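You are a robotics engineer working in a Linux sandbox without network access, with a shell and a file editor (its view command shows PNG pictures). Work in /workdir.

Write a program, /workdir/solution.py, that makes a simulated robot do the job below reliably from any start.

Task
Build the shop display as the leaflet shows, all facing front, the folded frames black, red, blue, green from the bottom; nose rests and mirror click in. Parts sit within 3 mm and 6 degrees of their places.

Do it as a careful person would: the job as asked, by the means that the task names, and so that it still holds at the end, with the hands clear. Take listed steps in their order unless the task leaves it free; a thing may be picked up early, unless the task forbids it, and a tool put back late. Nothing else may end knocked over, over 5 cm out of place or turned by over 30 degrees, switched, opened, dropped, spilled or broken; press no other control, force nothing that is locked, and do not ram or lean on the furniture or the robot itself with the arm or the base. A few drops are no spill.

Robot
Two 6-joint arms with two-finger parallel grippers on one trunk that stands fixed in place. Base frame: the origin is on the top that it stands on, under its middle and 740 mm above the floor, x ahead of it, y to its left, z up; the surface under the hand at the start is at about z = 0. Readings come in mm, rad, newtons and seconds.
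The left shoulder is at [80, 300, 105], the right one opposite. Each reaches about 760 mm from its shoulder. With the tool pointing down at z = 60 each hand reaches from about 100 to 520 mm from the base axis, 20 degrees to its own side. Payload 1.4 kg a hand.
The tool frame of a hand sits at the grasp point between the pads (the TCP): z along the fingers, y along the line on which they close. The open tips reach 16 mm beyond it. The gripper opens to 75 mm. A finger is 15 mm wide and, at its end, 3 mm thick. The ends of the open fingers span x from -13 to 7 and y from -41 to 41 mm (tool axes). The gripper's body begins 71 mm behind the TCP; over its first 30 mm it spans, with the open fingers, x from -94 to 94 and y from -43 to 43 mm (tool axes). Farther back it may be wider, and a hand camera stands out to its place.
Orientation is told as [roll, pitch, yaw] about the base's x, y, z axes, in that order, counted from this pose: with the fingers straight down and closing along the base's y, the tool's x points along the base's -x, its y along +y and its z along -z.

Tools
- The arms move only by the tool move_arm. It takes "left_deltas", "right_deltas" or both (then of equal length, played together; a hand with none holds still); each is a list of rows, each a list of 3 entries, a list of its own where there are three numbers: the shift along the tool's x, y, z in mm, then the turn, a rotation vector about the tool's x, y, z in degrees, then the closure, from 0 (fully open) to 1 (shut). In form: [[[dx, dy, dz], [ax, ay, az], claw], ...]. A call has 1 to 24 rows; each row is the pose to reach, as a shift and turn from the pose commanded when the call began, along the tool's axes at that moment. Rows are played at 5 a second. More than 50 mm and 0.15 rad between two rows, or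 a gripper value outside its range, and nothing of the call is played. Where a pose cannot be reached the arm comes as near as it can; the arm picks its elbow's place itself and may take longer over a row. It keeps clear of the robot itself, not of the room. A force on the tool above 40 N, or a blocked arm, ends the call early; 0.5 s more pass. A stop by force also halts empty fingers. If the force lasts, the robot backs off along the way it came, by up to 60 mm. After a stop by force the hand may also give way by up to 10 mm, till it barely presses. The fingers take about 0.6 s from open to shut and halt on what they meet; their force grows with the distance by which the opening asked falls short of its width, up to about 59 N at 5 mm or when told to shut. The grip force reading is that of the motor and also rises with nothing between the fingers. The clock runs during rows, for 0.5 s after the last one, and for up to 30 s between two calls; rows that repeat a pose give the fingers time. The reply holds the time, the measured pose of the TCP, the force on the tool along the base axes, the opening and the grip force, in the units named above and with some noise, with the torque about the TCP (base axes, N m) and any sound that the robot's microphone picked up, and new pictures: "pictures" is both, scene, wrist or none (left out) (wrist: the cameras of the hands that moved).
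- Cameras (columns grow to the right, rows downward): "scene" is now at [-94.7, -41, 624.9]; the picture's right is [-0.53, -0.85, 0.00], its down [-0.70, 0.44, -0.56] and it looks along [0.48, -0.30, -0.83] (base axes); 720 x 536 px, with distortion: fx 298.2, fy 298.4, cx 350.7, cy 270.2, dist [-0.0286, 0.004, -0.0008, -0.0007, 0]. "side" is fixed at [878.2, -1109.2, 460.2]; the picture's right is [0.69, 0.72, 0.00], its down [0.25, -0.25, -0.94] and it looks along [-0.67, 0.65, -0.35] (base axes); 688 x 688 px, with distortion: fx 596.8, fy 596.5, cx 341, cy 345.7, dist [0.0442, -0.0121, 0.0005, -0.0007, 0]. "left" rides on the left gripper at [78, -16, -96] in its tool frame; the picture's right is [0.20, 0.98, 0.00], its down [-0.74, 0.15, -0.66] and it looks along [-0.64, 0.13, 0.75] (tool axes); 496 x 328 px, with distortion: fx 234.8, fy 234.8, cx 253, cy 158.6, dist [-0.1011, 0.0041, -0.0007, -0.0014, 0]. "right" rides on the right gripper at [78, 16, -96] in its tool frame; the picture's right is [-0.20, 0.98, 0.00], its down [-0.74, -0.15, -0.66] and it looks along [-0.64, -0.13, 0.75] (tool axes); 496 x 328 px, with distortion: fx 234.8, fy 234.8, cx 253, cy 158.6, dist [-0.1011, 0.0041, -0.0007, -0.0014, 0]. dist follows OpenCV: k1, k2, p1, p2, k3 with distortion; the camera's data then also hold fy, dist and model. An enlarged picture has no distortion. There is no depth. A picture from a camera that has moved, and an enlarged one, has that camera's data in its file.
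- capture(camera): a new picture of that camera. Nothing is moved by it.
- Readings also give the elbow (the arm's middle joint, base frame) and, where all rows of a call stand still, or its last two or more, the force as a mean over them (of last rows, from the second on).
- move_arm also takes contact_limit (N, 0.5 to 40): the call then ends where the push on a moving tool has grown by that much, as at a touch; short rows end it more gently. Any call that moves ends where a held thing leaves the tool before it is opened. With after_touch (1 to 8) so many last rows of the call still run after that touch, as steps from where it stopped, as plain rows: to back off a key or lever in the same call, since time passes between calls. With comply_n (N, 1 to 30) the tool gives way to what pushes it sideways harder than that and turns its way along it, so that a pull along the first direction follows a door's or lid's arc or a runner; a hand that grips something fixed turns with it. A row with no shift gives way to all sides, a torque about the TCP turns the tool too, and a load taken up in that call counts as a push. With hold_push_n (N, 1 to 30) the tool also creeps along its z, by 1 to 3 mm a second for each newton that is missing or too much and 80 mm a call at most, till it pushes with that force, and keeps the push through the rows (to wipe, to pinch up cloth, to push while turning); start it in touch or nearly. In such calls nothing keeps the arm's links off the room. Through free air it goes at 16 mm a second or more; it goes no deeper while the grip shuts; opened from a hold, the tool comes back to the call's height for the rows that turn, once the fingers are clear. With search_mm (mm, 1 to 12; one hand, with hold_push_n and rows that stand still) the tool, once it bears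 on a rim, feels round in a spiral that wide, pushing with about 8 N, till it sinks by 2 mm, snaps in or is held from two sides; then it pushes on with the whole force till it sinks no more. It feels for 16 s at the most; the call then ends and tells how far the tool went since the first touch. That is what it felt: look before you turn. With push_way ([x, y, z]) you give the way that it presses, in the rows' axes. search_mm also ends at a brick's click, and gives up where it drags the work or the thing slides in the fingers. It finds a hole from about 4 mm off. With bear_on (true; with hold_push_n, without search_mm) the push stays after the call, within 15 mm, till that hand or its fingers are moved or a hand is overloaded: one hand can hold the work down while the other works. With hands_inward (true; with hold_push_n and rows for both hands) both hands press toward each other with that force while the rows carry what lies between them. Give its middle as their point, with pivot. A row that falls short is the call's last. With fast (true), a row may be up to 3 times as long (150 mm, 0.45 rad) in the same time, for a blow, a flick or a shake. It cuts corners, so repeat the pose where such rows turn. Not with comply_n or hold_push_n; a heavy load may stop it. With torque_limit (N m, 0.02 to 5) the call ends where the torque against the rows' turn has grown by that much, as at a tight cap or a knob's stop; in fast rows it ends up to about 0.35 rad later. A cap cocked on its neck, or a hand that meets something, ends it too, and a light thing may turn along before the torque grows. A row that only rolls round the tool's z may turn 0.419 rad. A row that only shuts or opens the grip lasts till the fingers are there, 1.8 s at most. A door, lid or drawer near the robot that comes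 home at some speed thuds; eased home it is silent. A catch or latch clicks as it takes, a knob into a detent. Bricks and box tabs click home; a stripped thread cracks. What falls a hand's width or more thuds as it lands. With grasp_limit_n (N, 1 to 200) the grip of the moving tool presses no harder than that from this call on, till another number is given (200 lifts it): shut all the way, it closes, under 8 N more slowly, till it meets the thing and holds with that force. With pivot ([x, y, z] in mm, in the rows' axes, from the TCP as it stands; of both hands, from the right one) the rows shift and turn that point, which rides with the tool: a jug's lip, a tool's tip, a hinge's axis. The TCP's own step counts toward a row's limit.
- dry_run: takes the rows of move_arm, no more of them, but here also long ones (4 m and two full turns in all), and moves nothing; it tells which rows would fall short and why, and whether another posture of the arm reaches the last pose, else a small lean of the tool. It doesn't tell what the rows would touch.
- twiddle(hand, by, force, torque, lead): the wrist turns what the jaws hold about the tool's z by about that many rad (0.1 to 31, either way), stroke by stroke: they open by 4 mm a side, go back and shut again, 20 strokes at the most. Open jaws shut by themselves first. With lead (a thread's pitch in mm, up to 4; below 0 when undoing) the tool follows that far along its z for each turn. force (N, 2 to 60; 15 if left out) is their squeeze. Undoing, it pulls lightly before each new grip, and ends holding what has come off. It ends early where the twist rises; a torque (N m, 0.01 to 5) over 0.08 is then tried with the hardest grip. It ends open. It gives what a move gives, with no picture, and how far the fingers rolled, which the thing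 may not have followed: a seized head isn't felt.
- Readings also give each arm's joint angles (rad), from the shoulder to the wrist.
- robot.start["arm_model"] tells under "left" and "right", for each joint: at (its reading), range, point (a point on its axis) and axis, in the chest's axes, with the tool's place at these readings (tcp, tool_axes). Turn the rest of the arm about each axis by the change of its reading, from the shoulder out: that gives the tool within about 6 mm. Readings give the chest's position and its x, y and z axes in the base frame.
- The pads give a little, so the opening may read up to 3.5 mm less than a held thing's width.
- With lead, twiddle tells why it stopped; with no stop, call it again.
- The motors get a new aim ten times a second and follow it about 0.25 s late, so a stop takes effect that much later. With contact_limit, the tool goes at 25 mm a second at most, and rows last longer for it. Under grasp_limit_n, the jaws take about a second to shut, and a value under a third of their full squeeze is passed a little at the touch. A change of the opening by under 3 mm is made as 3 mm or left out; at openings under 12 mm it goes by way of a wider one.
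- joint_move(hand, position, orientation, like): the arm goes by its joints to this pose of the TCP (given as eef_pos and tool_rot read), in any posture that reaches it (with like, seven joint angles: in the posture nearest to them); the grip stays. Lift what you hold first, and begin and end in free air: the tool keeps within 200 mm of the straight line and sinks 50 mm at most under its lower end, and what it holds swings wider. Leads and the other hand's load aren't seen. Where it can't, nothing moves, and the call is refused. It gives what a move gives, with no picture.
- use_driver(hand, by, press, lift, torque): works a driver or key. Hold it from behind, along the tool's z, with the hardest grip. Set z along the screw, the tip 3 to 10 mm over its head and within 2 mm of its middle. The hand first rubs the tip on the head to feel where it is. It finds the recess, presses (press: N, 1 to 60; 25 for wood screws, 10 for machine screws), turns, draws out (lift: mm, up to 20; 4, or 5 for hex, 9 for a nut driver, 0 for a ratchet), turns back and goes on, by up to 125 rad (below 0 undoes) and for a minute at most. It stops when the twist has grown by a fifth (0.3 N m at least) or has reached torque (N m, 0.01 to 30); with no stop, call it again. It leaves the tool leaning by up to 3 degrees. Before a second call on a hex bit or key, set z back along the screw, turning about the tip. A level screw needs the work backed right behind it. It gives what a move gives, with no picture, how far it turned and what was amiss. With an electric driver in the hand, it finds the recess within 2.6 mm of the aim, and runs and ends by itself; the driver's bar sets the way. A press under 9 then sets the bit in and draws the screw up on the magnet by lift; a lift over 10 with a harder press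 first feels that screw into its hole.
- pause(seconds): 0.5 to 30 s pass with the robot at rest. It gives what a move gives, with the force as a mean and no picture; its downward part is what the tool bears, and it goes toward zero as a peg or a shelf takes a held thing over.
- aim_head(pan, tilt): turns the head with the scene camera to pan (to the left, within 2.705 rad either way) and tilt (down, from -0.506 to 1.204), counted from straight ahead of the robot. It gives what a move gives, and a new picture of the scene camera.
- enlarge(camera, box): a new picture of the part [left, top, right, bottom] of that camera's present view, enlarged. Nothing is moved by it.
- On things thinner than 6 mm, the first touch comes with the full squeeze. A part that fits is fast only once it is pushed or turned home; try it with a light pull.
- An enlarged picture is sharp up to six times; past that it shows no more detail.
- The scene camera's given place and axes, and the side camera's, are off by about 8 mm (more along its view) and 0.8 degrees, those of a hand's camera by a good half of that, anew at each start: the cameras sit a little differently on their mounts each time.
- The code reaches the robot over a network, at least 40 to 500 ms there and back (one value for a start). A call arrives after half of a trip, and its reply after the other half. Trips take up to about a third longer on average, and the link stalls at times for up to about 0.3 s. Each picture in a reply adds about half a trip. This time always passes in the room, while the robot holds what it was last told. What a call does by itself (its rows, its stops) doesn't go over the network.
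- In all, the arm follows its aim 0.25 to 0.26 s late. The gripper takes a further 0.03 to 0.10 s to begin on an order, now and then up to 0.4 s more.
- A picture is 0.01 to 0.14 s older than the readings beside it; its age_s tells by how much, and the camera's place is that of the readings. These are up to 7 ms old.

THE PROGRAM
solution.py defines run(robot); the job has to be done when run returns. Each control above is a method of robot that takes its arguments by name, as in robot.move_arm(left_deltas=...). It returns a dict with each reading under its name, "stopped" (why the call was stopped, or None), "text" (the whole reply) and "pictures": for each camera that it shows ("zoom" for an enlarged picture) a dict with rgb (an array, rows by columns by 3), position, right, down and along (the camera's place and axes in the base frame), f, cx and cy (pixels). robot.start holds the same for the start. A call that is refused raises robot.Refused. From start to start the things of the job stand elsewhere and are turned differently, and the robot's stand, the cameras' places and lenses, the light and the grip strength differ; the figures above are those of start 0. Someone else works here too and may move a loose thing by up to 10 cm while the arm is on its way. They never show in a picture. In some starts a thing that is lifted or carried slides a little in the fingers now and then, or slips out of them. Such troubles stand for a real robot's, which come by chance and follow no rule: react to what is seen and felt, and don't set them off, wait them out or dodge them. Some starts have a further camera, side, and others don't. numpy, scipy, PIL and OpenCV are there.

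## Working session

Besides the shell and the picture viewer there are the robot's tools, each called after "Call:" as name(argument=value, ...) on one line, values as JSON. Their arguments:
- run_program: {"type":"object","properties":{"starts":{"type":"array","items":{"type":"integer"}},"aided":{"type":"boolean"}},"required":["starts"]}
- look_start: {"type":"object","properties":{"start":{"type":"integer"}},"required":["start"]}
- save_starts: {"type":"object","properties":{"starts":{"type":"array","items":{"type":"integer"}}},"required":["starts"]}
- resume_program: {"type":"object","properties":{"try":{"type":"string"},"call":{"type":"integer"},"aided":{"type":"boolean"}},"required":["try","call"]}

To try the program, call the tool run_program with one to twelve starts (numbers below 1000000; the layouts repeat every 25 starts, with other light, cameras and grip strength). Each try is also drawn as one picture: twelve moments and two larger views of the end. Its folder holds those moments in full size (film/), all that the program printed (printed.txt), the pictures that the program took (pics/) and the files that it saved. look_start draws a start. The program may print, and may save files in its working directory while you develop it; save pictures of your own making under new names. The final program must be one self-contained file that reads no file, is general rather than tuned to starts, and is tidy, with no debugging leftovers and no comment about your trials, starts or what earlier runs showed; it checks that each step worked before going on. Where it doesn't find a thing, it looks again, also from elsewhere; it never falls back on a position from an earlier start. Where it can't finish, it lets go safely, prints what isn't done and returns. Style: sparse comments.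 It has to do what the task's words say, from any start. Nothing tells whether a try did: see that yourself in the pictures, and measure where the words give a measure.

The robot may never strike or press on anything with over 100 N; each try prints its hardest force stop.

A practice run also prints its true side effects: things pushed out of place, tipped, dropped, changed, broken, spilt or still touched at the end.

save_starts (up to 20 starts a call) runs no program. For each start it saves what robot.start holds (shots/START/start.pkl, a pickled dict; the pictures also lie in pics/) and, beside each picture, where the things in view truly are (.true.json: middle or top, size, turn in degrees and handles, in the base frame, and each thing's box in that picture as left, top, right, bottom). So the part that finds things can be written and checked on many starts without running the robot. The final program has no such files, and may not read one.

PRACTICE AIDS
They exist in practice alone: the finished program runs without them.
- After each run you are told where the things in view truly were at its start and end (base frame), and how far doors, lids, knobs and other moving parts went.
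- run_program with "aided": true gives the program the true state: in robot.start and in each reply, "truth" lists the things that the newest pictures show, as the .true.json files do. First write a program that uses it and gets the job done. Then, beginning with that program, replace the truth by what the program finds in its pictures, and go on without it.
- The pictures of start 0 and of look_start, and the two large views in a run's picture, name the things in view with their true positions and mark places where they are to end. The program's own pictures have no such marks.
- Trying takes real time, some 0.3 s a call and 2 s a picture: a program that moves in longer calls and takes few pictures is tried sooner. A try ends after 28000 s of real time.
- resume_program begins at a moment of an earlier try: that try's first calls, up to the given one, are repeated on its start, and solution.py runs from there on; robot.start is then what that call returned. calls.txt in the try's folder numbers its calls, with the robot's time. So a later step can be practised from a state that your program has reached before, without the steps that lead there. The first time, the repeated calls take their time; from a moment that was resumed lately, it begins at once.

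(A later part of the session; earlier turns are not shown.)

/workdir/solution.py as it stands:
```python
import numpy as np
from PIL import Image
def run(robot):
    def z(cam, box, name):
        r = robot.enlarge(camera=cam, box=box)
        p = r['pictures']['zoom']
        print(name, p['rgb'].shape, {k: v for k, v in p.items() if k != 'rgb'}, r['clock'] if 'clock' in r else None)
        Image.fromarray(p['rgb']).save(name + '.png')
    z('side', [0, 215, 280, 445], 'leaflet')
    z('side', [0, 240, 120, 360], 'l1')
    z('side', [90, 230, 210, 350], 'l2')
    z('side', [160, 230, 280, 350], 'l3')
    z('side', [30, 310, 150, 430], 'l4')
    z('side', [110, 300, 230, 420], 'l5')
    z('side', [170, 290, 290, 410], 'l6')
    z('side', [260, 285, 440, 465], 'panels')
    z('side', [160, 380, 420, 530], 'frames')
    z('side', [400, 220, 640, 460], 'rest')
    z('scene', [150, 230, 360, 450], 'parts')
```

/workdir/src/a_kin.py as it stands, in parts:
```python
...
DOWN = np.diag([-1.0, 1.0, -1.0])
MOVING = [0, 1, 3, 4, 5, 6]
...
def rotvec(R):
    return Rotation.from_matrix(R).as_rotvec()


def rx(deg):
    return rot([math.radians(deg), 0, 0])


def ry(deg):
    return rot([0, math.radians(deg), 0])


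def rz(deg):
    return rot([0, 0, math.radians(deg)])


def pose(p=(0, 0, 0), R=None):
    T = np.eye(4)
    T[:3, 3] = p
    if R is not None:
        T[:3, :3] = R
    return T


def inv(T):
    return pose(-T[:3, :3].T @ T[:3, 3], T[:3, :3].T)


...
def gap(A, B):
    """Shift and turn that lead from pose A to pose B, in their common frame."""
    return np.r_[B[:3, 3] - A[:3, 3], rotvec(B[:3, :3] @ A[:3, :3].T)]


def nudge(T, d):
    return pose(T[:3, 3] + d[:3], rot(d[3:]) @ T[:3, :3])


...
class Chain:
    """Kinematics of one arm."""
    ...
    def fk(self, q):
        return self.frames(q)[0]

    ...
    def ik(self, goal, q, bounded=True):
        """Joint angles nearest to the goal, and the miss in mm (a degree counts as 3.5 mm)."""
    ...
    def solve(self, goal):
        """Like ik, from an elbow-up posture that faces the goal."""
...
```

```bash
cd /workdir; cat > exp/e1.py <<'E'
import pickle, time, os, sys
def run(robot):
    print(os.getcwd(), os.path.exists('/workdir/src'), sys.version, os.cpu_count())
    def show(n, r):
        print('---', n, {k: v for k, v in r.items() if k not in ('text', 'pictures', 'truth')})
        print(r['text'][:1500])
    t=time.time()
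    show('dry', robot.dry_run(right_deltas=[[[0,0,-100],[0,0,0],0]]))
    show('zero', robot.move_arm(right_deltas=[[[0,0,0],[0,0,0],0]]*3))
    show('jm', robot.joint_move(hand='right', position=[330,-300,150], orientation=[0,0,0]))
    show('pause', robot.pause(seconds=1))
    r=robot.move_arm(right_deltas=[[[0,0,0],[0,0,0],0]], pictures='wrist'); show('zero', r)
    print(time.time()-t)
    st = robot.start
    c = Chain(st['arm_model']['right'], np.array(st['chest position']))
    cmd = pose([330,-300,150], DOWN)
    q0, _ = c.solve(cmd)
    log=[]
    def go(q):
        nonlocal cmd
        T=c.fk(q); D=inv(cmd)@T
        r=robot.move_arm(right_deltas=[[D[:3,3].tolist(), np.degrees(rotvec(D[:3,:3])).tolist(), 0]]*2)
        cmd=T
        log.append((q.copy(), {k:v for k,v in r.items() if k not in ('pictures','truth')}))
    for j in range(6):
        for d in [0.01,0.02,0.03,0.04,0.042,0.044,0.05,0.045,0.04,0.035,0.03,0.025,0.02,0.01,0,-0.01,-0.02,0]:
            q=q0.copy(); q[j]+=d*(1 if j!=3 else -1); go(q)
    print(time.time()-t)
    pickle.dump(log,open('log.pkl','wb'))
E
cat src/a_kin.py exp/e1.py > solution.py
```

```text
(no output)
```

Call:
run_program(starts=[0])

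```text
start 0: the program ran to its end; ended at 128 s after 113 calls; force stops 0; side effects: none; picture: runs/003_start0/film.png
truly, at the start (base frame, mm): display plinth middle [316.0, -324.0, 10.0], turned 90.0 degrees; stepped side panel middle [283.0, -558.0, 91.0], turned 90.0 degrees; stepped side panel middle [283.0, -502.0, 91.0], turned 90.0 degrees; display shelf middle [400.0, -73.0, 6.0], turned 90.0 degrees; new square frame middle [275.0, -717.0, 21.0], turned 95.0 degrees; display shelf middle [336.0, -60.0, 6.0], turned 90.0 degrees; new oval frame middle [434.0, -629.0, 20.0], turned 92.0 degrees; display shelf middle [274.0, -72.0, 6.0], turned 89.0 degrees; new round frame middle [227.0, -694.0, 23.0], turned 79.0 degrees; display shelf middle [193.0, -58.0, 6.0], turned 88.0 degrees; new square frame middle [362.0, -717.0, 21.0], turned 94.0 degrees; header board middle [115.0, -65.0, 38.0], turned 90.0 degrees; name plate middle [115.0, -685.0, 21.0], turned 90.0 degrees; nose rest middle [205.0, 95.0, 20.0], turned 90.0 degrees; nose rest middle [270.0, 95.0, 20.0], turned 90.0 degrees; nose rest middle [335.0, 95.0, 20.0], turned 90.0 degrees
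truly, at the end (base frame, mm): display plinth middle [316.0, -324.0, 10.0], turned 90.0 degrees; stepped side panel middle [283.0, -558.0, 91.0], turned 90.0 degrees; stepped side panel middle [283.0, -502.0, 91.0], turned 90.0 degrees; display shelf middle [400.0, -73.0, 6.0], turned 90.0 degrees; new square frame middle [275.0, -717.0, 21.0], turned 95.0 degrees; display shelf middle [336.0, -60.0, 6.0], turned 90.0 degrees; new oval frame middle [434.0, -629.0, 20.0], turned 92.0 degrees; display shelf middle [274.0, -72.0, 6.0], turned 89.0 degrees; new round frame middle [227.0, -694.0, 23.0], turned 79.0 degrees; display shelf middle [193.0, -58.0, 6.0], turned 88.0 degrees; new square frame middle [362.0, -717.0, 21.0], turned 94.0 degrees; header board middle [115.0, -65.0, 38.0], turned 90.0 degrees; name plate middle [115.0, -685.0, 21.0], turned 90.0 degrees; nose rest middle [205.0, 95.0, 20.0], turned 90.0 degrees; nose rest middle [270.0, 95.0, 20.0], turned 90.0 degrees; nose rest middle [335.0, 95.0, 20.0], turned 90.0 degrees
-0.03, 0.01]
left_opening: 75.0
left_gripper_force: 0.1
left_joint angles: [0.01, 0.429, 0.0, 1.33, 1.386, 1.557, 0.012]
left_elbow: [190.1, 299.0, 344.9]
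right_eef_pos: [333.6, -297.4, 151.5]
right_tool_rot: [0.007, -0.01, -0.005]
right_wrist_force: [1.5, 0.1, 0.4]
right_mean force: [1.46, 0.06, 1.42]
right_wrist_torque: [0.03, -0.04, -0.05]
right_opening: 75.0
right_gripper_force: 0.1
right_joint angles: [0.003, 0.169, 0.0, 1.534, 1.428, 1.564, 0.009]
right_elbow: [124.0, -300.0, 365.0]
chest position: [-0.0, 0.0, 104.9]
chest axes: [[1.0, 0.0, 0.0], [0.0, 1.0, 0.0], [0.0, 0.0, 1.0]]
head pan, tilt: [-0.56, 0.974]
--- zero {'stopped': None, 'clock': 5.3, 'left_eef_pos': [397.3, 293.3, 117.7], 'left_tool_rot': [-0.014, 0.003, 0.002], 'left_wrist_force': [-0.4, 0.1, 0.2], 'left_mean force': [0.19, 0.42, -0.08], 'left_wrist_torque': [0.01, -0.04, 0.05], 'left_opening': 75.0, 'left_gripper_force': 0.1, 'left_joint angles': [0.01, 0.429, 0.0, 1.33, 1.386, 1.557, 0.012], 'left_elbow': [190.1, 299.0, 344.9], 'right_eef_pos': [333.5, -297.4, 151.5], 'right_tool_rot': [0.007, -0.01, -0.005], 'right_wrist_force': [1.4, 0.3, 0.5], 'right_mean force': [1.38, 0.31, 1.24], 'right_wrist_torque': [0.02, -0.04, -0.05], 'right_opening': 75.0, 'right_gripper_force': 0.0, 'right_joint angles': [0.003, 0.169, 0.0, 1.536, 1.428, 1.564, 0.009], 'right_elbow': [124.0, -300.0, 365.0], "right joints allow a turn about the tool's z of": [2.094, -2.094], 'chest position': [-0.0, 0.0, 104.9], 'chest axes': [[1.0, 0.0, 0.0], [0.0, 1.0, 0.0], [0.0, 0.0, 1.0]], 'head pan, tilt': [-0.56, 0.974]}
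clock: 5.3
left_eef_pos: [397.3, 293.3, 117.7]
left_tool_rot: [-0.014, 0.003, 0.002]
left_wrist_force: [-0.4, 0.1, 0.2]
left_mean force: [0.19, 0.42, -0.08]
left_wrist_torque: [0.01, -0.04, 0.05]
left_opening: 75.0
left_gripper_force: 0.1
left_joint angles: [0.01, 0.429, 0.0, 1.33, 1.386, 1.557, 0.012]
left_elbow: [190.1, 299.0, 344.9]
right_eef_pos: [333.5, -297.4, 151.5]
right_tool_rot: [0.007, -0.01, -0.005]
right_wrist_force: [1.4, 0.3, 0.5]
right_mean force: [1.38, 0.31, 1.24]
right_wrist_torque: [0.02, -0.04, -0.05]
right_opening: 75.0
right_gripper_force: 0.0
right_joint angles: [0.003, 0.169, 0.0, 1.536, 1.428, 1.564, 0.009]
right_elbow: [124.0, -300.0, 365.0]
right joints allow a turn about the tool's z of: [2.094, -2.094]
chest position: [-0.0, 0.0, 104.9]
chest axes: [[1.0, 0.0, 0.0], [0.0, 1.0, 0.0], [0.0, 0.0, 1.0]]
head pan, tilt: [-0.56, 0.974]
4.29855751991272
100.55148720741272
```

```bash
cd /workdir; ls runs; cat runs/003*/printed.txt; head -12 runs/003*/calls.txt
```

```text
002_start0
003_start0
/workdir/runs/003_start0 True 3.13.15 (main, Aug  5 2026, 12:25:43) [GCC 15.3.0] 2
--- dry {'stopped': None, 'right hand would fall short': 'row 1 (row 1: joint 4 at its end (1 is at the shoulder); short by 72.0 mm and 0.0 rad; no clear posture reaches the last pose from here; it does with the tool turned by [0.0, -0.262, 0.0] rad about the base axes)'}
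right hand would fall short: row 1 (row 1: joint 4 at its end (1 is at the shoulder); short by 72.0 mm and 0.0 rad; no clear posture reaches the last pose from here; it does with the tool turned by [0.0, -0.262, 0.0] rad about the base axes)
--- zero {'stopped': None, 'clock': 1.5, 'left_eef_pos': [397.3, 293.4, 117.7], 'left_tool_rot': [-0.014, 0.003, 0.002], 'left_wrist_force': [-0.4, 0.2, 0.3], 'left_mean force': [0.04, -0.05, 0.01], 'left_wrist_torque': [0.01, 0.0, 0.02], 'left_opening': 75.0, 'left_gripper_force': 0.1, 'left_joint angles': [0.01, 0.429, 0.0, 1.33, 1.386, 1.557, 0.012], 'left_elbow': [190.1, 299.0, 344.9], 'right_eef_pos': [398.5, -294.6, 124.8], 'right_tool_rot': [0.009, 0.007, -0.004], 'right_wrist_force': [-0.1, -0.1, 0.2], 'right_mean force': [0.06, 0.02, 0.16], 'right_wrist_torque': [0.0, 0.01, 0.02], 'right_opening': 75.0, 'right_gripper_force': 0.0, 'right_joint angles': [0.009, 0.442, 0.0, 1.286, 1.421, 1.562, 0.014], 'right_elbow': [193.1, -299.1, 343.9], "right joints allow a turn about the tool's z of": [2.094, -2.094], 'chest position': [-0.0, 0.0, 104.9], 'chest axes': [[1.0, 0.0, 0.0], [0.0, 1.0, 0.0], [0.0, 0.0, 1.0]], 'head pan, tilt': [-0.56, 0.974]}
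clock: 1.5
left_eef_pos: [397.3, 293.4, 117.7]
left_tool_rot: [-0.014, 0.003, 0.002]
left_wrist_force: [-0.4, 0.2, 0.3]
left_mean force: [0.04, -0.05, 0.01]
left_wrist_torque: [0.01, 0.0, 0.02]
left_opening: 75.0
left_gripper_force: 0.1
left_joint angles: [0.01, 0.429, 0.0, 1.33, 1.386, 1.557, 0.012]
left_elbow: [190.1, 299.0, 344.9]
right_eef_pos: [398.5, -294.6, 124.8]
right_tool_rot: [0.009, 0.007, -0.004]
right_wrist_force: [-0.1, -0.1, 0.2]
right_mean force: [0.06, 0.02, 0.16]
right_wrist_torque: [0.0, 0.01, 0.02]
right_opening: 75.0
right_gripper_force: 0.0
right_joint angles: [0.009, 0.442, 0.0, 1.286, 1.421, 1.562, 0.014]
right_elbow: [193.1, -299.1, 343.9]
right joints allow a turn about the tool's z of: [2.094, -2.094]
chest position: [-0.0, 0.0, 104.9]
chest axes: [[1.0, 0.0, 0.0], [0.0, 1.0, 0.0], [0.0, 0.0, 1.0]]
head pan, tilt: [-0.56, 0.974]
--- jm {'stopped': None, 'clock': 2.6, 'left_eef_pos': [397.3, 293.3, 117.7], 'left_tool_rot': [-0.014, 0.003, 0.002], 'left_wrist_force': [0.0, -0.6, 0.2], 'left_wrist_torque': [-0.02, -0.03, 0.01], 'left_opening': 75.0, 'left_gripper_force': 0.1, 'left_joint angles': [0.01, 0.429, 0.0, 1.33, 1.386, 1.557, 0.012], 'left_elbow': [190.1, 299.0, 344.9], 'right_eef_pos': [335.6, -297.4, 153.3], 'right_tool_rot': [0.009, -0.019, -0.008], 'right_wrist_force': [1.5, 0.6, 1.0], 'right_wrist_torque': [0.0, -0.15, -0.04], 'right_opening': 75.0, 'right_gripper_force': 0.0, 'right_joint angles': [0.003, 0.169, 0.0, 1.525, 1.428, 1.562, 0.01], 'right_elbow': [124.0, -300.0, 365.0], 'chest position': [-0.0, 0.0, 104.9], 'chest axes': [[1.0, 0.0, 0.0], [0.0, 1.0, 0.0], [0.0, 0.0, 1.0]], 'head pan, tilt': [-0.56, 0.974]}
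clock: 2.6
left_eef_pos: [397.3, 293.3, 117.7]
left_tool_rot: [-0.014, 0.003, 0.002]
left_wrist_force: [0.0, -0.6, 0.2]
left_wrist_torque: [-0.02, -0.03, 0.01]
left_opening: 75.0
left_gripper_force: 0.1
left_joint angles: [0.01, 0.429, 0.0, 1.33, 1.386, 1.557, 0.012]
left_elbow: [190.1, 299.0, 344.9]
right_eef_pos: [335.6, -297.4, 153.3]
right_tool_rot: [0.009, -0.019, -0.008]
right_wrist_force: [1.5, 0.6, 1.0]
right_wrist_torque: [0.0, -0.15, -0.04]
right_opening: 75.0
right_gripper_force: 0.0
right_joint angles: [0.003, 0.169, 0.0, 1.525, 1.428, 1.562, 0.01]
right_elbow: [124.0, -300.0, 365.0]
chest position: [-0.0, 0.0, 104.9]
chest axes: [[1.0, 0.0, 0.0], [0.0, 1.0, 0.0], [0.0, 0.0, 1.0]]
head pan, tilt: [-0.56, 0.974]
--- pause {'stopped': None, 'clock': 4.3, 'left_eef_pos': [397.3, 293.3, 117.7], 'left_tool_rot': [-0.014, 0.003, 0.002], 'left_wrist_force': [-0.2, 0.2, -0.4], 'left_mean force': [0.05, 0.16, -0.11], 'left_wrist_torque': [0.04, -0.03, 0.01], 'left_opening': 75.0, 'left_gripper_force': 0.1, 'left_joint angles': [0.01, 0.429, 0.0, 1.33, 1.386, 1.557, 0.012], 'left_elbow': [190.1, 299.0, 344.9], 'right_eef_pos': [333.6, -297.4, 151.5], 'right_tool_rot': [0.007, -0.01, -0.005], 'right_wrist_force': [1.5, 0.1, 0.4], 'right_mean force': [1.46, 0.06, 1.42], 'right_wrist_torque': [0.03, -0.04, -0.05], 'right_opening': 75.0, 'right_gripper_force': 0.1, 'right_joint angles': [0.003, 0.169, 0.0, 1.534, 1.428, 1.564, 0.009], 'right_elbow': [124.0, -300.0, 365.0], 'chest position': [-0.0, 0.0, 104.9], 'chest axes': [[1.0, 0.0, 0.0], [0.0, 1.0, 0.0], [0.0, 0.0, 1.0]], 'head pan, tilt': [-0.56, 0.974]}
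clock: 4.3
left_eef_pos: [397.3, 293.3, 117.7]
left_tool_rot: [-0.014, 0.003, 0.002]
left_wrist_force: [-0.2, 0.2, -0.4]
left_mean force: [0.05, 0.16, -0.11]
left_wrist_torque: [0.04, -0.03, 0.01]
left_opening: 75.0
left_gripper_force: 0.1
left_joint angles: [0.01, 0.429, 0.0, 1.33, 1.386, 1.557, 0.012]
left_elbow: [190.1, 299.0, 344.9]
right_eef_pos: [333.6, -297.4, 151.5]
right_tool_rot: [0.007, -0.01, -0.005]
right_wrist_force: [1.5, 0.1, 0.4]
right_mean force: [1.46, 0.06, 1.42]
right_wrist_torque: [0.03, -0.04, -0.05]
right_opening: 75.0
right_gripper_force: 0.1
right_joint angles: [0.003, 0.169, 0.0, 1.534, 1.428, 1.564, 0.009]
right_elbow: [124.0, -300.0, 365.0]
chest position: [-0.0, 0.0, 104.9]
chest axes: [[1.0, 0.0, 0.0], [0.0, 1.0, 0.0], [0.0, 0.0, 1.0]]
head pan, tilt: [-0.56, 0.974]
--- zero {'stopped': None, 'clock': 5.3, 'left_eef_pos': [397.3, 293.3, 117.7], 'left_tool_rot': [-0.014, 0.003, 0.002], 'left_wrist_force': [-0.4, 0.1, 0.2], 'left_mean force': [0.19, 0.42, -0.08], 'left_wrist_torque': [0.01, -0.04, 0.05], 'left_opening': 75.0, 'left_gripper_force': 0.1, 'left_joint angles': [0.01, 0.429, 0.0, 1.33, 1.386, 1.557, 0.012], 'left_elbow': [190.1, 299.0, 344.9], 'right_eef_pos': [333.5, -297.4, 151.5], 'right_tool_rot': [0.007, -0.01, -0.005], 'right_wrist_force': [1.4, 0.3, 0.5], 'right_mean force': [1.38, 0.31, 1.24], 'right_wrist_torque': [0.02, -0.04, -0.05], 'right_opening': 75.0, 'right_gripper_force': 0.0, 'right_joint angles': [0.003, 0.169, 0.0, 1.536, 1.428, 1.564, 0.009], 'right_elbow': [124.0, -300.0, 365.0], "right joints allow a turn about the tool's z of": [2.094, -2.094], 'chest position': [-0.0, 0.0, 104.9], 'chest axes': [[1.0, 0.0, 0.0], [0.0, 1.0, 0.0], [0.0, 0.0, 1.0]], 'head pan, tilt': [-0.56, 0.974]}
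clock: 5.3
left_eef_pos: [397.3, 293.3, 117.7]
left_tool_rot: [-0.014, 0.003, 0.002]
left_wrist_force: [-0.4, 0.1, 0.2]
left_mean force: [0.19, 0.42, -0.08]
left_wrist_torque: [0.01, -0.04, 0.05]
left_opening: 75.0
left_gripper_force: 0.1
left_joint angles: [0.01, 0.429, 0.0, 1.33, 1.386, 1.557, 0.012]
left_elbow: [190.1, 299.0, 344.9]
right_eef_pos: [333.5, -297.4, 151.5]
right_tool_rot: [0.007, -0.01, -0.005]
right_wrist_force: [1.4, 0.3, 0.5]
right_mean force: [1.38, 0.31, 1.24]
right_wrist_torque: [0.02, -0.04, -0.05]
right_opening: 75.0
right_gripper_force: 0.0
right_joint angles: [0.003, 0.169, 0.0, 1.536, 1.428, 1.564, 0.009]
right_elbow: [124.0, -300.0, 365.0]
right joints allow a turn about the tool's z of: [2.094, -2.094]
chest position: [-0.0, 0.0, 104.9]
chest axes: [[1.0, 0.0, 0.0], [0.0, 1.0, 0.0], [0.0, 0.0, 1.0]]
head pan, tilt: [-0.56, 0.974]
4.29855751991272
100.55148720741272
1 0.2 s dry_run
2 1.5 s move_arm
3 2.6 s joint_move
4 4.3 s pause
5 5.3 s move_arm
6 6.5 s move_arm
7 7.7 s move_arm
8 8.8 s move_arm
9 9.9 s move_arm
10 11.1 s move_arm
11 12.2 s move_arm
12 13.3 s move_arm
```

```bash
cd /workdir; cat > exp/t2.py <<'E'
import sys; sys.path.insert(0,'/workdir/src')
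from a_kin import *
import pickle
np.set_printoptions(precision=1, suppress=True, linewidth=200)
d=pickle.load(open('/workdir/shots/0/start.pkl','rb'))
c=Chain(d['arm_model']['right'],np.array(d['chest position']))
L=pickle.load(open('/workdir/runs/003_start0/log.pkl','rb'))
q0=L[-1][0]
for i,(q,r) in enumerate(L):
    j=i//18
    T=pose(r['right_eef_pos'],Rotation.from_euler('xyz',r['right_tool_rot']).as_matrix()@DOWN)
    qm=np.array(r['right_joint angles'])[MOVING]
    qi,_=c.ik(T,qm)
    if i%18==0: print('joint',j, 'fk gap',gap(c.fk(qm),T)*[1,1,1,1e3,1e3,1e3], (qi-qm)*1e3)
    print('%5.0f:%5.0f'%((q-q0)[j]*1e3,(qm-q0)[j]*1e3),end=' ')
    if i%18==17: print()
    if i%18 in(6,14,16): print('[',(qm-q)*1e3, r['right_mean force'],']')
E
python3 exp/t2.py
```

```text
joint 0 fk gap [ 0.3 -0.2  0.1  0.2 -1.4 -1.9] [-1.  -0.2 -0.4 -0.9 -0.2  0.9]
   10:    9    20:   14    30:   26    40:   33    42:   38    44:   38    50:   42 Traceback (most recent call last):
  File "/workdir/exp/t2.py", line 17, in <module>
    if i%18 in(6,14,16): print('[',(qm-q)*1e3, r['right_mean force'],']')
                                               ~^^^^^^^^^^^^^^^^^^^^
KeyError: 'right_mean force'
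```

```bash
cd /workdir; sed -i "s/r\['right_mean force'\]/r['right_wrist_force']/" exp/t2.py; python3 exp/t2.py
```

```text
joint 0 fk gap [ 0.3 -0.2  0.1  0.2 -1.4 -1.9] [-1.  -0.2 -0.4 -0.9 -0.2  0.9]
   10:    9    20:   14    30:   26    40:   33    42:   38    44:   38    50:   42 [ [-7.9  5.2 -5.3 -0.5 -8.7  9.2] [0.0, 0.7, 0.3] ]
   45:   44    40:   40    35:   38    30:   37    25:   30    20:   28    10:   17     0:    7 [ [ 7.1  4.2 -5.3 -0.5 -6.7  5.2] [0.2, 0.2, 0.7] ]
  -10:   -3   -20:  -12 [ [ 8.1  4.2 -5.3 -0.5 -6.7  5.2] [0.8, 0.4, -0.7] ]
    0:   -5 
joint 1 fk gap [-0.  -0.2 -0.1  0.3  0.6 -2.9] [-1.3  0.5 -0.1  0.2 -0.3  1.6]
   10:    4    20:    5    30:    5    40:   19    42:   19    44:   23    50:   28 [ [ -2.9 -21.8  -3.3  -1.5  -6.7   5.2] [-0.7, 0.5, 0.3] ]
   45:   30    40:   30    35:   30    30:   30    25:   30    20:   30    10:   28     0:   18 [ [-1.9 18.2 -3.3 -1.5 -6.7  5.2] [2.3, 0.5, 1.4] ]
  -10:    9   -20:   -5 [ [-1.9 15.2 -2.3 -1.5 -6.7  5.2] [3.6, 0.3, 0.4] ]
    0:   -5 
joint 2 fk gap [ 0.3  0.2  0.1  1.2 -1.4  0.1] [ 0.   0.1 -0.8 -0.6 -1.2 -0.1]
   10:    4    20:    5    30:   23    40:   26    42:   33    44:   37    50:   39 [ [  0.1  -4.8 -11.3  -0.5  -3.7   5.2] [0.7, -0.9, 1.2] ]
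   45:   39    40:   39    35:   39    30:   39    25:   39    20:   39    10:   26     0:   19 [ [-1.9 -2.8 18.7 -0.5 -4.7  5.2] [-1.9, 0.3, -1.8] ]
  -10:   16   -20:   -0 [ [ 0.1 -2.8 19.7 -1.5 -3.7  5.2] [-2.1, 0.2, -2.2] ]
    0:   -0 
joint 3 fk gap [ 0.   0.4  0.5  0.2 -0.4  0.1] [ 1.1 -0.1 -1.8  1.6 -0.2  1. ]
  -10:   -3   -20:  -14   -30:  -15   -40:  -26   -42:  -28   -44:  -28   -50:  -38 [ [ 0.1 -2.8 -0.3 11.5 -4.7  5.2] [-0.2, 0.3, -0.3] ]
  -45:  -40   -40:  -40   -35:  -40   -30:  -38   -25:  -38   -20:  -33   -10:  -22     0:  -15 [ [  0.1  -2.8  -0.3 -15.5  -3.7   5.2] [1.2, -0.9, 0.9] ]
   10:   -7    20:    6 [ [  0.1  -2.8  -0.3 -14.5  -3.7   5.2] [-0.2, 0.2, -0.7] ]
    0:    4 
joint 4 fk gap [ 0.2  0.1  0.4  0.3 -2.4  0.1] [ 0.2 -1.2 -0.6 -0.6 -0.3  0.1]
   10:   -2    20:    9    30:   19    40:   29    42:   31    44:   33    50:   36 [ [ -2.9  -2.8  -0.3   3.5 -13.7   3.2] [0.8, 0.1, -0.1] ]
   45:   36    40:   35    35:   35    30:   33    25:   33    20:   29    10:   19     0:   10 [ [-1.9 -2.8  1.7  3.5 10.3  3.2] [-0.6, 0.4, 0.0] ]
  -10:    0   -20:  -11 [ [ 0.1 -2.8  1.7  3.5  9.3  3.2] [-0.8, 0.6, 0.0] ]
    0:   -7 
joint 5 fk gap [ 0.7  0.3  0.1  0.3 -0.4  0.1] [ 0.9  2.5 -3.3  0.4 -0.3  0.8]
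   10:    3    20:   14    30:   21    40:   26    42:   28    44:   30    50:   38 [ [ -1.9  -2.8   1.7   1.5  -4.7 -11.8] [0.6, -0.7, 1.0] ]
   45:   38    40:   37    35:   37    30:   37    25:   37    20:   24    10:   21     0:   10 [ [-2.9 -2.8  3.7  1.5 -4.7 10.2] [0.7, -0.7, 0.6] ]
  -10:    2   -20:   -9 [ [ 0.1 -2.8  3.7  1.5 -4.7 11.2] [0.6, -0.4, 0.2] ]
    0:   -7 
```

```bash
cd /workdir; cat > exp/common.py <<'E'
import pickle, time, os, sys

class Logged:
    """Development wrapper: records calls, readings and pictures."""
    def __init__(self, robot):
        self._r = robot
        self.start = robot.start
        self.Refused = robot.Refused
        self.f = open('log.pkl', 'wb')
        self.tag = ''
        self.n = 0
        self._save('start', {}, robot.start)
    def _save(self, name, kw, r):
        d = {k: v for k, v in r.items() if k != 'pictures'}
        d['pictures'] = {c: dict(p, rgb=cv2.imencode('.png', p['rgb'])[1]) for c, p in (r.get('pictures') or {}).items()}
        pickle.dump(dict(n=self.n, name=name, kw=kw, r=d, tag=self.tag, t=time.time()), self.f)
        self.f.flush()
    def note(self, name, **kw):
        pickle.dump(dict(n=self.n, name=name, kw=kw, r={'pictures': {}}, tag=self.tag, t=time.time()), self.f)
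        self.f.flush()
    def __getattr__(self, name):
        fn = getattr(self._r, name)
        def call(**kw):
            r = fn(**kw)
            self.n += 1
            self._save(name, kw, r)
            return r
        return call

class Simple:
    def __init__(self, robot, side):
        self.robot, self.side = robot, side
        st = robot.start
        self.chain = Chain(st['arm_model'][side], np.array(st['chest position']))
        self.cmd = None
        self.claw = 0
        self.r = st
    def sync(self, T):
        self.r = self.robot.joint_move(hand=self.side, position=T[:3,3].tolist(), orientation=Rotation.from_matrix(T[:3,:3]@DOWN).as_euler('xyz').tolist())
        self.cmd = T
        self.q = self.chain.solve(T)[0]
    def rows(self, poses, **kw):
        for k in range(0, len(poses), 24):
            part = poses[k:k+24]
            rows = []
            for T in part:
                D = inv(self.cmd) @ T
                rows.append([D[:3,3].tolist(), np.degrees(rotvec(D[:3,:3])).tolist(), self.claw])
            last = k + 24 >= len(poses)
            self.r = self.robot.move_arm(**{self.side+'_deltas': rows}, **(kw if last else {}))
            if self.r['stopped']: print('stopped', self.r['stopped'])
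            self.cmd = part[-1]
        self.q = self.chain.ik(self.cmd, self.q)[0]
        return self.r
    def goq(self, q, hold=2, **kw):
        n = 1
        while True:
            P = [self.chain.fk(self.q + (q - self.q) * i / n) for i in range(n + 1)]
            G = np.array([gap(a, b) for a, b in zip(P, P[1:])])
            if np.linalg.norm(G[:, :3], axis=1).max() < 45 and np.linalg.norm(G[:, 3:], axis=1).max() < 0.14: break
            n += 1
        return self.rows(P[1:] + P[-1:] * hold, **kw)
    def go(self, T, **kw):
        q, miss = self.chain.solve(T)
        if miss > 0.5: print('miss', T[:3,3], miss)
        return self.goq(q, **kw)
    def line(self, T, step=30, hold=2, **kw):
        d = gap(self.cmd, T)
        n = int(max(np.linalg.norm(d[:3]) / step, np.linalg.norm(d[3:]) / 0.14)) + 1
        return self.rows([nudge(self.cmd, d * i / n) for i in range(1, n + 1)] + [T] * hold, **kw)
    def read(self):
        return pose(self.r[self.side+'_eef_pos'], Rotation.from_euler('xyz', self.r[self.side+'_tool_rot']).as_matrix() @ DOWN)
    def joints(self):
        return np.array(self.r[self.side+'_joint angles'])[MOVING]

def proj(p, P):
    d = np.asarray(P, float) - p['position']
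    x, y, z = d @ p['right'], d @ p['down'], d @ p['along']
    x, y = x / z, y / z
    k = p.get('dist', [0, 0])
    r2 = x * x + y * y
    s = 1 + k[0] * r2 + k[1] * r2 * r2
    return p['cx'] + p['f'] * x * s, p['cy'] + p['f'] * y * s

def zoom_at(robot, cam, p, P, z):
    h, w = p['rgb'].shape[:2]
    u, v = proj(p, P)
    a, b = w / z / 2, h / z / 2
    u, v = min(max(u, a), w - a), min(max(v, b), h - b)
    return robot.enlarge(camera=cam, box=[int(u - a), int(v - b), int(u + a), int(v + b)])
E
cat > exp/e2.py <<'E'
def run(robot):
    robot = Logged(robot)
    R, L = Simple(robot, 'right'), Simple(robot, 'left')
    side = robot.start['pictures']['side']
    R.sync(pose([380, -300, 150], DOWN))
    L.sync(pose([380, 300, 150], DOWN))
    robot.tag = 'gripper'
    for yaw, claw in ((0, 0), (-45, 0), (45, 0), (45, 1), (-45, 1)):
        R.claw = claw
        R.go(pose([400, -300, 150], rz(yaw) @ DOWN), hold=4, pictures='wrist')
        zoom_at(robot, 'side', side, R.read()[:3, 3] + [0, 0, 80], 3.5)
    R.claw = 0
    robot.tag = 'plinth'
    for p, Rm in (([260,-324,160], rz(0)), ([220,-324,160], rz(0)), ([300,-324,160], rz(0)), ([340,-324,160], rz(0)), ([260,-324,120], rz(0)), ([260,-324,160], rz(0)),
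                  ([300,-324,160], rz(30)), ([300,-324,160], rz(-30)), ([300,-324,160], rz(-80)), ([300,-324,160], rz(80)),
                  ([300,-324,190], ry(-15)), ([300,-324,190], rx(25)), ([300,-324,190], rx(-25)), ([260,-324,160], rz(0)), ([250,-324,100], ry(15)), ([300,-324,70], ry(20))):
        R.go(pose(p, Rm @ DOWN), pictures='wrist')
    robot.tag = 'pl_zoom'
    r = R.go(pose([250,-324,100], DOWN), pictures='wrist'); p = r['pictures']['right']
    for P, z in (([215,-240,20], 3), ([400,-250,20], 4), ([440,-324,20], 4), ([400,-400,20], 4)):
        zoom_at(robot, 'right', p, P, z)
    robot.tag = 'shelf'
    R.go(pose([300,-250,160], DOWN))
    for p0 in ([260,-70,150], [330,-70,100], [400,-70,70]):
        r = R.go(pose(p0, DOWN), pictures='wrist'); p = r['pictures']['right']
    for P, z in (([400,-73,5], 4), ([400,-150,5], 4), ([400,5,5], 4)):
        zoom_at(robot, 'right', p, P, z)
    r = R.go(pose([370,-160,50], rz(90)@DOWN), pictures='wrist'); p = r['pictures']['right']
    for P, z in (([400,-160,5], 3), ([336,-150,5], 3)):
        zoom_at(robot, 'right', p, P, z)
    R.go(pose([330,-200,160], DOWN))
    R.go(pose([330,-330,160], DOWN))
    R.go(pose([330,-330,260], ry(-35)@DOWN))
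    R.go(pose([330,-700,260], rz(-50)@ry(-35)@DOWN))
    robot.tag = 'head'
    r = robot.capture(camera='scene'); p = r['pictures']['scene']
    for P, z in (([316,-324,20], 3), ([215,-250,20], 6), ([215,-400,20], 6), ([410,-250,20], 6), ([410,-400,20], 6), ([300,-65,5], 3), ([193,-58,5], 5), ([240,95,20], 6), ([140,95,60], 5), ([140,95,170], 6), ([115,-65,40], 4)):
        zoom_at(robot, 'scene', p, P, z)
    robot.tag = 'frames'
    for p0, yaw in (([330,-690,150], 0), ([420,-690,110], 0), ([300,-700,110], -70), ([160,-690,130], -90)):
        r = R.go(pose(p0, rz(yaw)@DOWN), pictures='wrist')
    robot.tag = 'left'
    r = L.go(pose([330,130,90], rz(-90)@DOWN), pictures='wrist'); p = r['pictures']['left']
    for P, z in (([335,95,20], 5), ([270,95,20], 5)):
        zoom_at(robot, 'left', p, P, z)
    r = L.go(pose([390,110,70], DOWN), pictures='wrist'); p = r['pictures']['left']
    for P, z in (([400,95,20], 5), ([335,95,20], 5)):
        zoom_at(robot, 'left', p, P, z)
    L.go(pose([390,300,150], DOWN))
    robot.tag = 'side'
    for P, z in (([140,95,170], 6), ([140,95,40], 6), ([200,-530,130], 6), ([300,-530,80], 6), ([380,-530,30], 6), ([400,-73,5], 6)):
        zoom_at(robot, 'side', side, P, z)
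E
cat src/a_kin.py exp/common.py exp/e2.py > solution.py
```

```text
(no output)
```

Call:
run_program(starts=[0], aided=true)

```text
start 0: the program ran to its end; ended at 110 s after 76 calls; force stops 0; side effects: none; picture: runs/004_start0/film.png
truly, at the start (base frame, mm): display plinth middle [316.0, -324.0, 10.0], turned 90.0 degrees; stepped side panel middle [283.0, -558.0, 91.0], turned 90.0 degrees; stepped side panel middle [283.0, -502.0, 91.0], turned 90.0 degrees; display shelf middle [400.0, -73.0, 6.0], turned 90.0 degrees; new square frame middle [275.0, -717.0, 21.0], turned 95.0 degrees; display shelf middle [336.0, -60.0, 6.0], turned 90.0 degrees; new oval frame middle [434.0, -629.0, 20.0], turned 92.0 degrees; display shelf middle [274.0, -72.0, 6.0], turned 89.0 degrees; new round frame middle [227.0, -694.0, 23.0], turned 79.0 degrees; display shelf middle [193.0, -58.0, 6.0], turned 88.0 degrees; new square frame middle [362.0, -717.0, 21.0], turned 94.0 degrees; header board middle [115.0, -65.0, 38.0], turned 90.0 degrees; name plate middle [115.0, -685.0, 21.0], turned 90.0 degrees; nose rest middle [205.0, 95.0, 20.0], turned 90.0 degrees; nose rest middle [270.0, 95.0, 20.0], turned 90.0 degrees; nose rest middle [335.0, 95.0, 20.0], turned 90.0 degrees
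truly, at the end (base frame, mm): display plinth middle [316.0, -324.0, 10.0], turned 90.0 degrees; stepped side panel middle [283.0, -558.0, 91.0], turned 90.0 degrees; stepped side panel middle [283.0, -502.0, 91.0], turned 90.0 degrees; display shelf middle [400.0, -73.0, 6.0], turned 90.0 degrees; new square frame middle [275.0, -717.0, 21.0], turned 95.0 degrees; display shelf middle [336.0, -60.0, 6.0], turned 90.0 degrees; new oval frame middle [434.0, -629.0, 20.0], turned 92.0 degrees; display shelf middle [274.0, -72.0, 6.0], turned 89.0 degrees; new round frame middle [227.0, -694.0, 23.0], turned 79.0 degrees; display shelf middle [193.0, -58.0, 6.0], turned 88.0 degrees; new square frame middle [362.0, -717.0, 21.0], turned 94.0 degrees; header board middle [115.0, -65.0, 38.0], turned 90.0 degrees; name plate middle [115.0, -685.0, 21.0], turned 90.0 degrees; nose rest middle [205.0, 95.0, 20.0], turned 90.0 degrees; nose rest middle [270.0, 95.0, 20.0], turned 90.0 degrees; nose rest middle [335.0, 95.0, 20.0], turned 90.0 degrees
miss [ 300. -324.  190.] 20.948856916003898
miss [ 300. -324.  190.] 8.757884380617678
miss [ 330. -700.  260.] 16.261915734985347
miss [ 330. -690.  150.] 38.091573855002636
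miss [ 420. -690.  110.] 53.50586343057523
miss [ 300. -700.  110.] 27.72414631368187
miss [ 160. -690.  130.] 8.50752102179702
```

```bash
cd /workdir; cat > exp/util.py <<'E'
import sys; sys.path.insert(0,'/workdir/src')
from a_kin import *
import pickle, glob
np.set_printoptions(precision=2, suppress=True, linewidth=200)
def load(run):
    path = glob.glob(f'/workdir/runs/{run:03d}_*/log.pkl')[0] if isinstance(run,int) else run
    out=[]
    with open(path,'rb') as f:
        while True:
            try: out.append(pickle.load(f))
            except (EOFError, pickle.UnpicklingError): break
    return out
def pics(L, tag=None):
    out=[]
    for e in L:
        if tag is None or e['tag']==tag:
            for c,p in e['r']['pictures'].items():
                out.append(dict(p, rgb=cv2.imdecode(p['rgb'],1), cam=e['kw'].get('camera',c), kind=c, n=e['n'], r=e['r'], tag=e['tag']))
    return out
def montage(ims, cols, path='/workdir/tmp/m.png', labels=None, scale=1):
    ims=[cv2.resize(i,None,fx=scale,fy=scale,interpolation=cv2.INTER_AREA if scale<1 else cv2.INTER_CUBIC) if scale!=1 else i.copy() for i in ims]
    H=max(i.shape[0] for i in ims);W=max(i.shape[1] for i in ims)
    ims=[cv2.copyMakeBorder(i,0,H-i.shape[0],0,W-i.shape[1],0) for i in ims]
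    if labels:
        for i,l in zip(ims,labels): cv2.putText(i,str(l),(4,14),0,0.45,(255,255,0),1)
    while len(ims)%cols: ims.append(np.zeros_like(ims[0]))
    cv2.imwrite(path,np.vstack([np.hstack(ims[k:k+cols]) for k in range(0,len(ims),cols)])[:,:,::-1])
def show(P, cols, **kw):
    montage([p['rgb'] for p in P], cols, labels=[p['n'] for p in P], **kw)
E
cd exp; python3 -c "
from util import *
L=load(4)
P=pics(L,'gripper')
show([p for p in P if p['kind']=='zoom'],3)
show([p for p in P if p['kind']!='zoom'],3,path='/workdir/tmp/m2.png')
print([(e['n'],e['name'],round(b['t']-e['t'],1)) for e,b in zip(L,L[1:])][:30])
print(L[-1]['t']-L[0]['t'])
"
```

```text
[(0, 'start', 0.8), (1, 'joint_move', 0.7), (2, 'joint_move', 1.6), (3, 'move_arm', 1.9), (4, 'enlarge', 2.6), (5, 'move_arm', 1.4), (6, 'enlarge', 3.4), (7, 'move_arm', 1.2), (8, 'enlarge', 2.5), (9, 'move_arm', 1.6), (10, 'enlarge', 3.6), (11, 'move_arm', 1.2), (12, 'enlarge', 2.4), (13, 'move_arm', 1.8), (14, 'move_arm', 1.7), (15, 'move_arm', 1.4), (16, 'move_arm', 1.6), (17, 'move_arm', 1.6), (18, 'move_arm', 1.8), (19, 'move_arm', 2.1), (20, 'move_arm', 2.3), (21, 'move_arm', 3.8), (22, 'move_arm', 3.2), (23, 'move_arm', 1.8), (24, 'move_arm', 2.4), (25, 'move_arm', 1.8), (26, 'move_arm', 1.4), (27, 'move_arm', 1.7), (28, 'move_arm', 1.7), (29, 'move_arm', 0.5)]
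121.08464336395264
```

View /workdir/tmp/m.png

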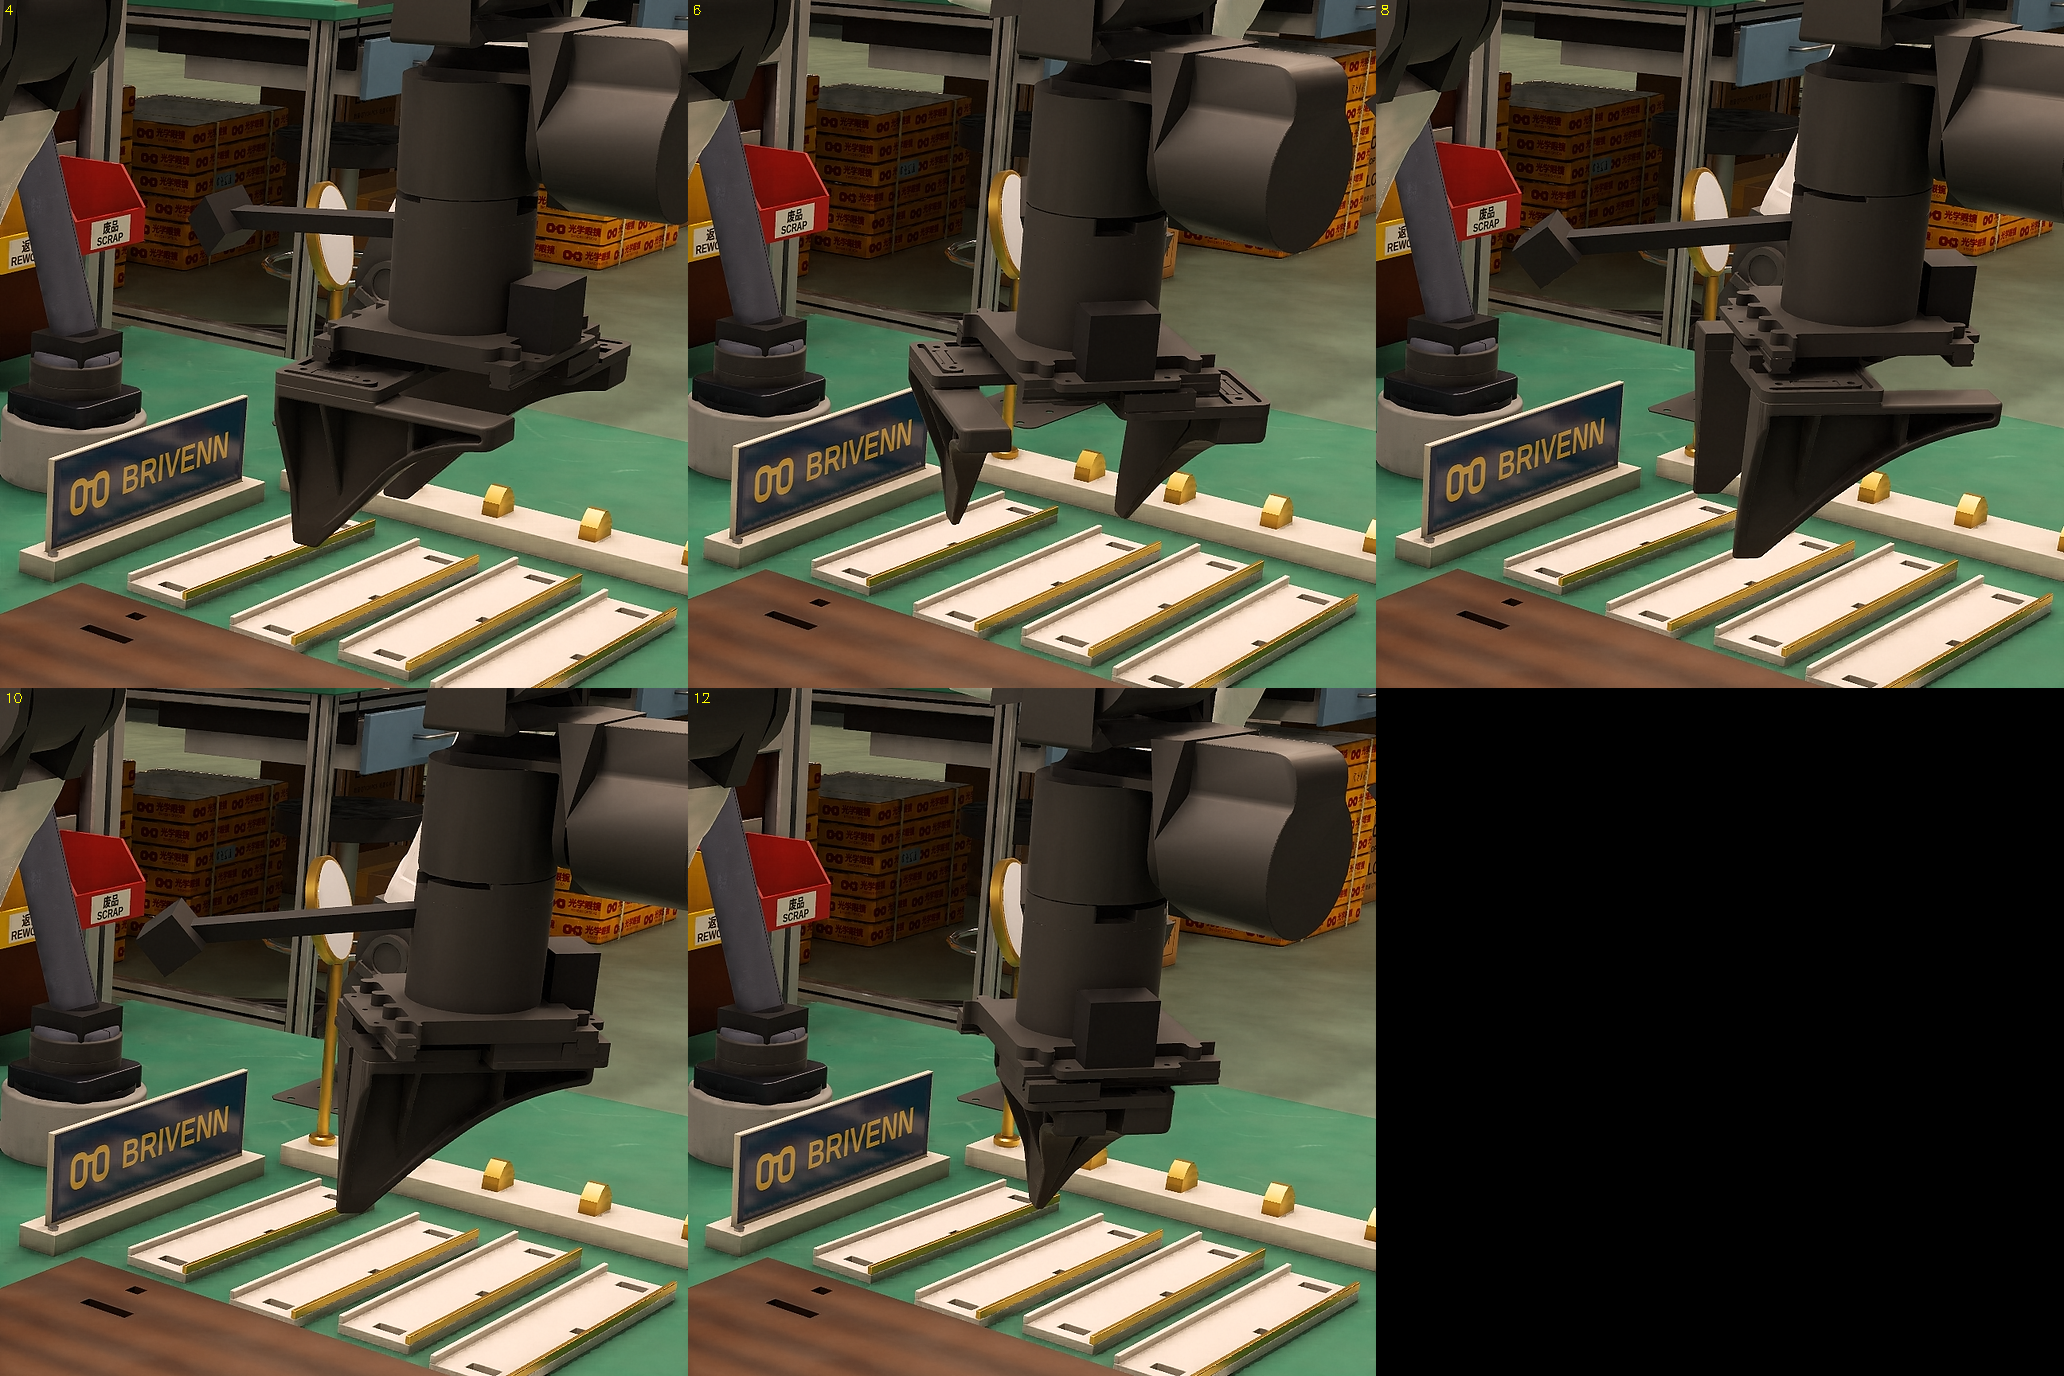

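View /workdir/tmp/m2.png

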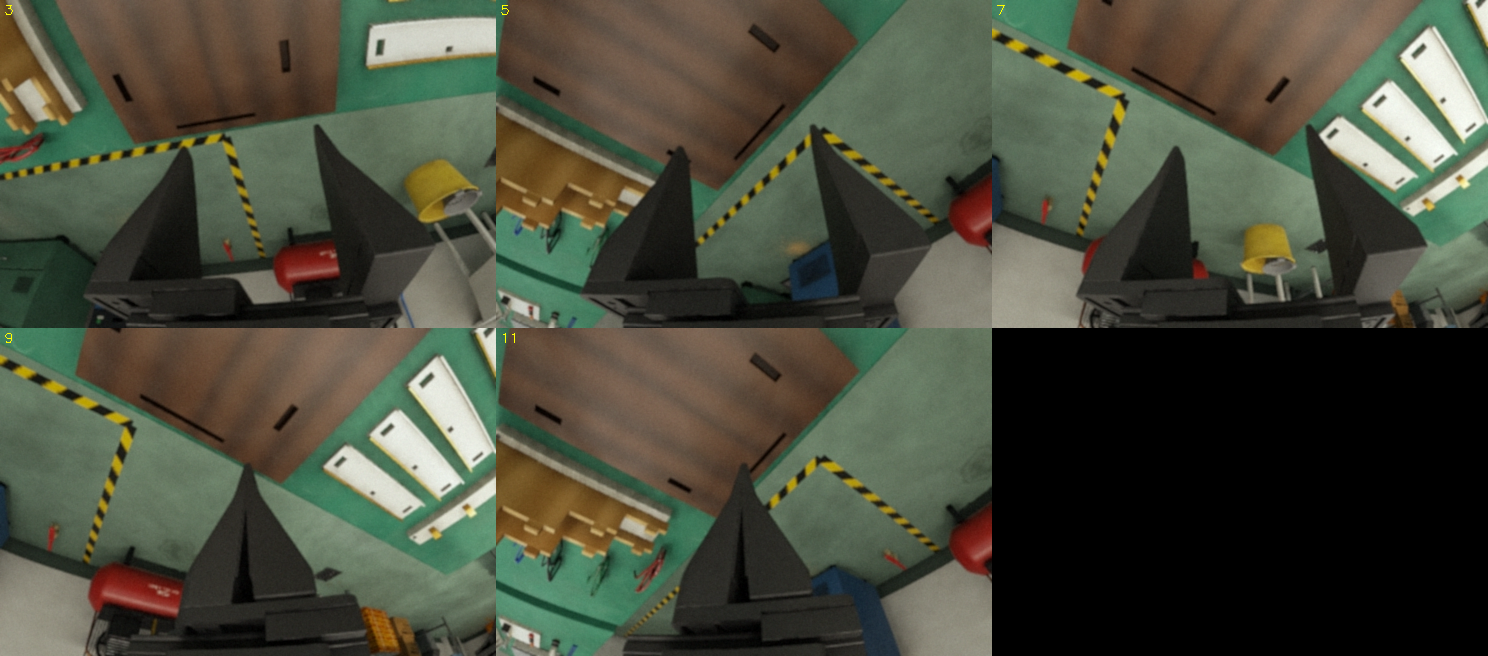

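```bash
cd /workdir/exp; python3 -c "
from util import *
L=load(4)
show(pics(L,'plinth'),4)
show(pics(L,'pl_zoom')+pics(L,'shelf'),4,path='/workdir/tmp/m2.png')
"
```

```text
(no output)
```

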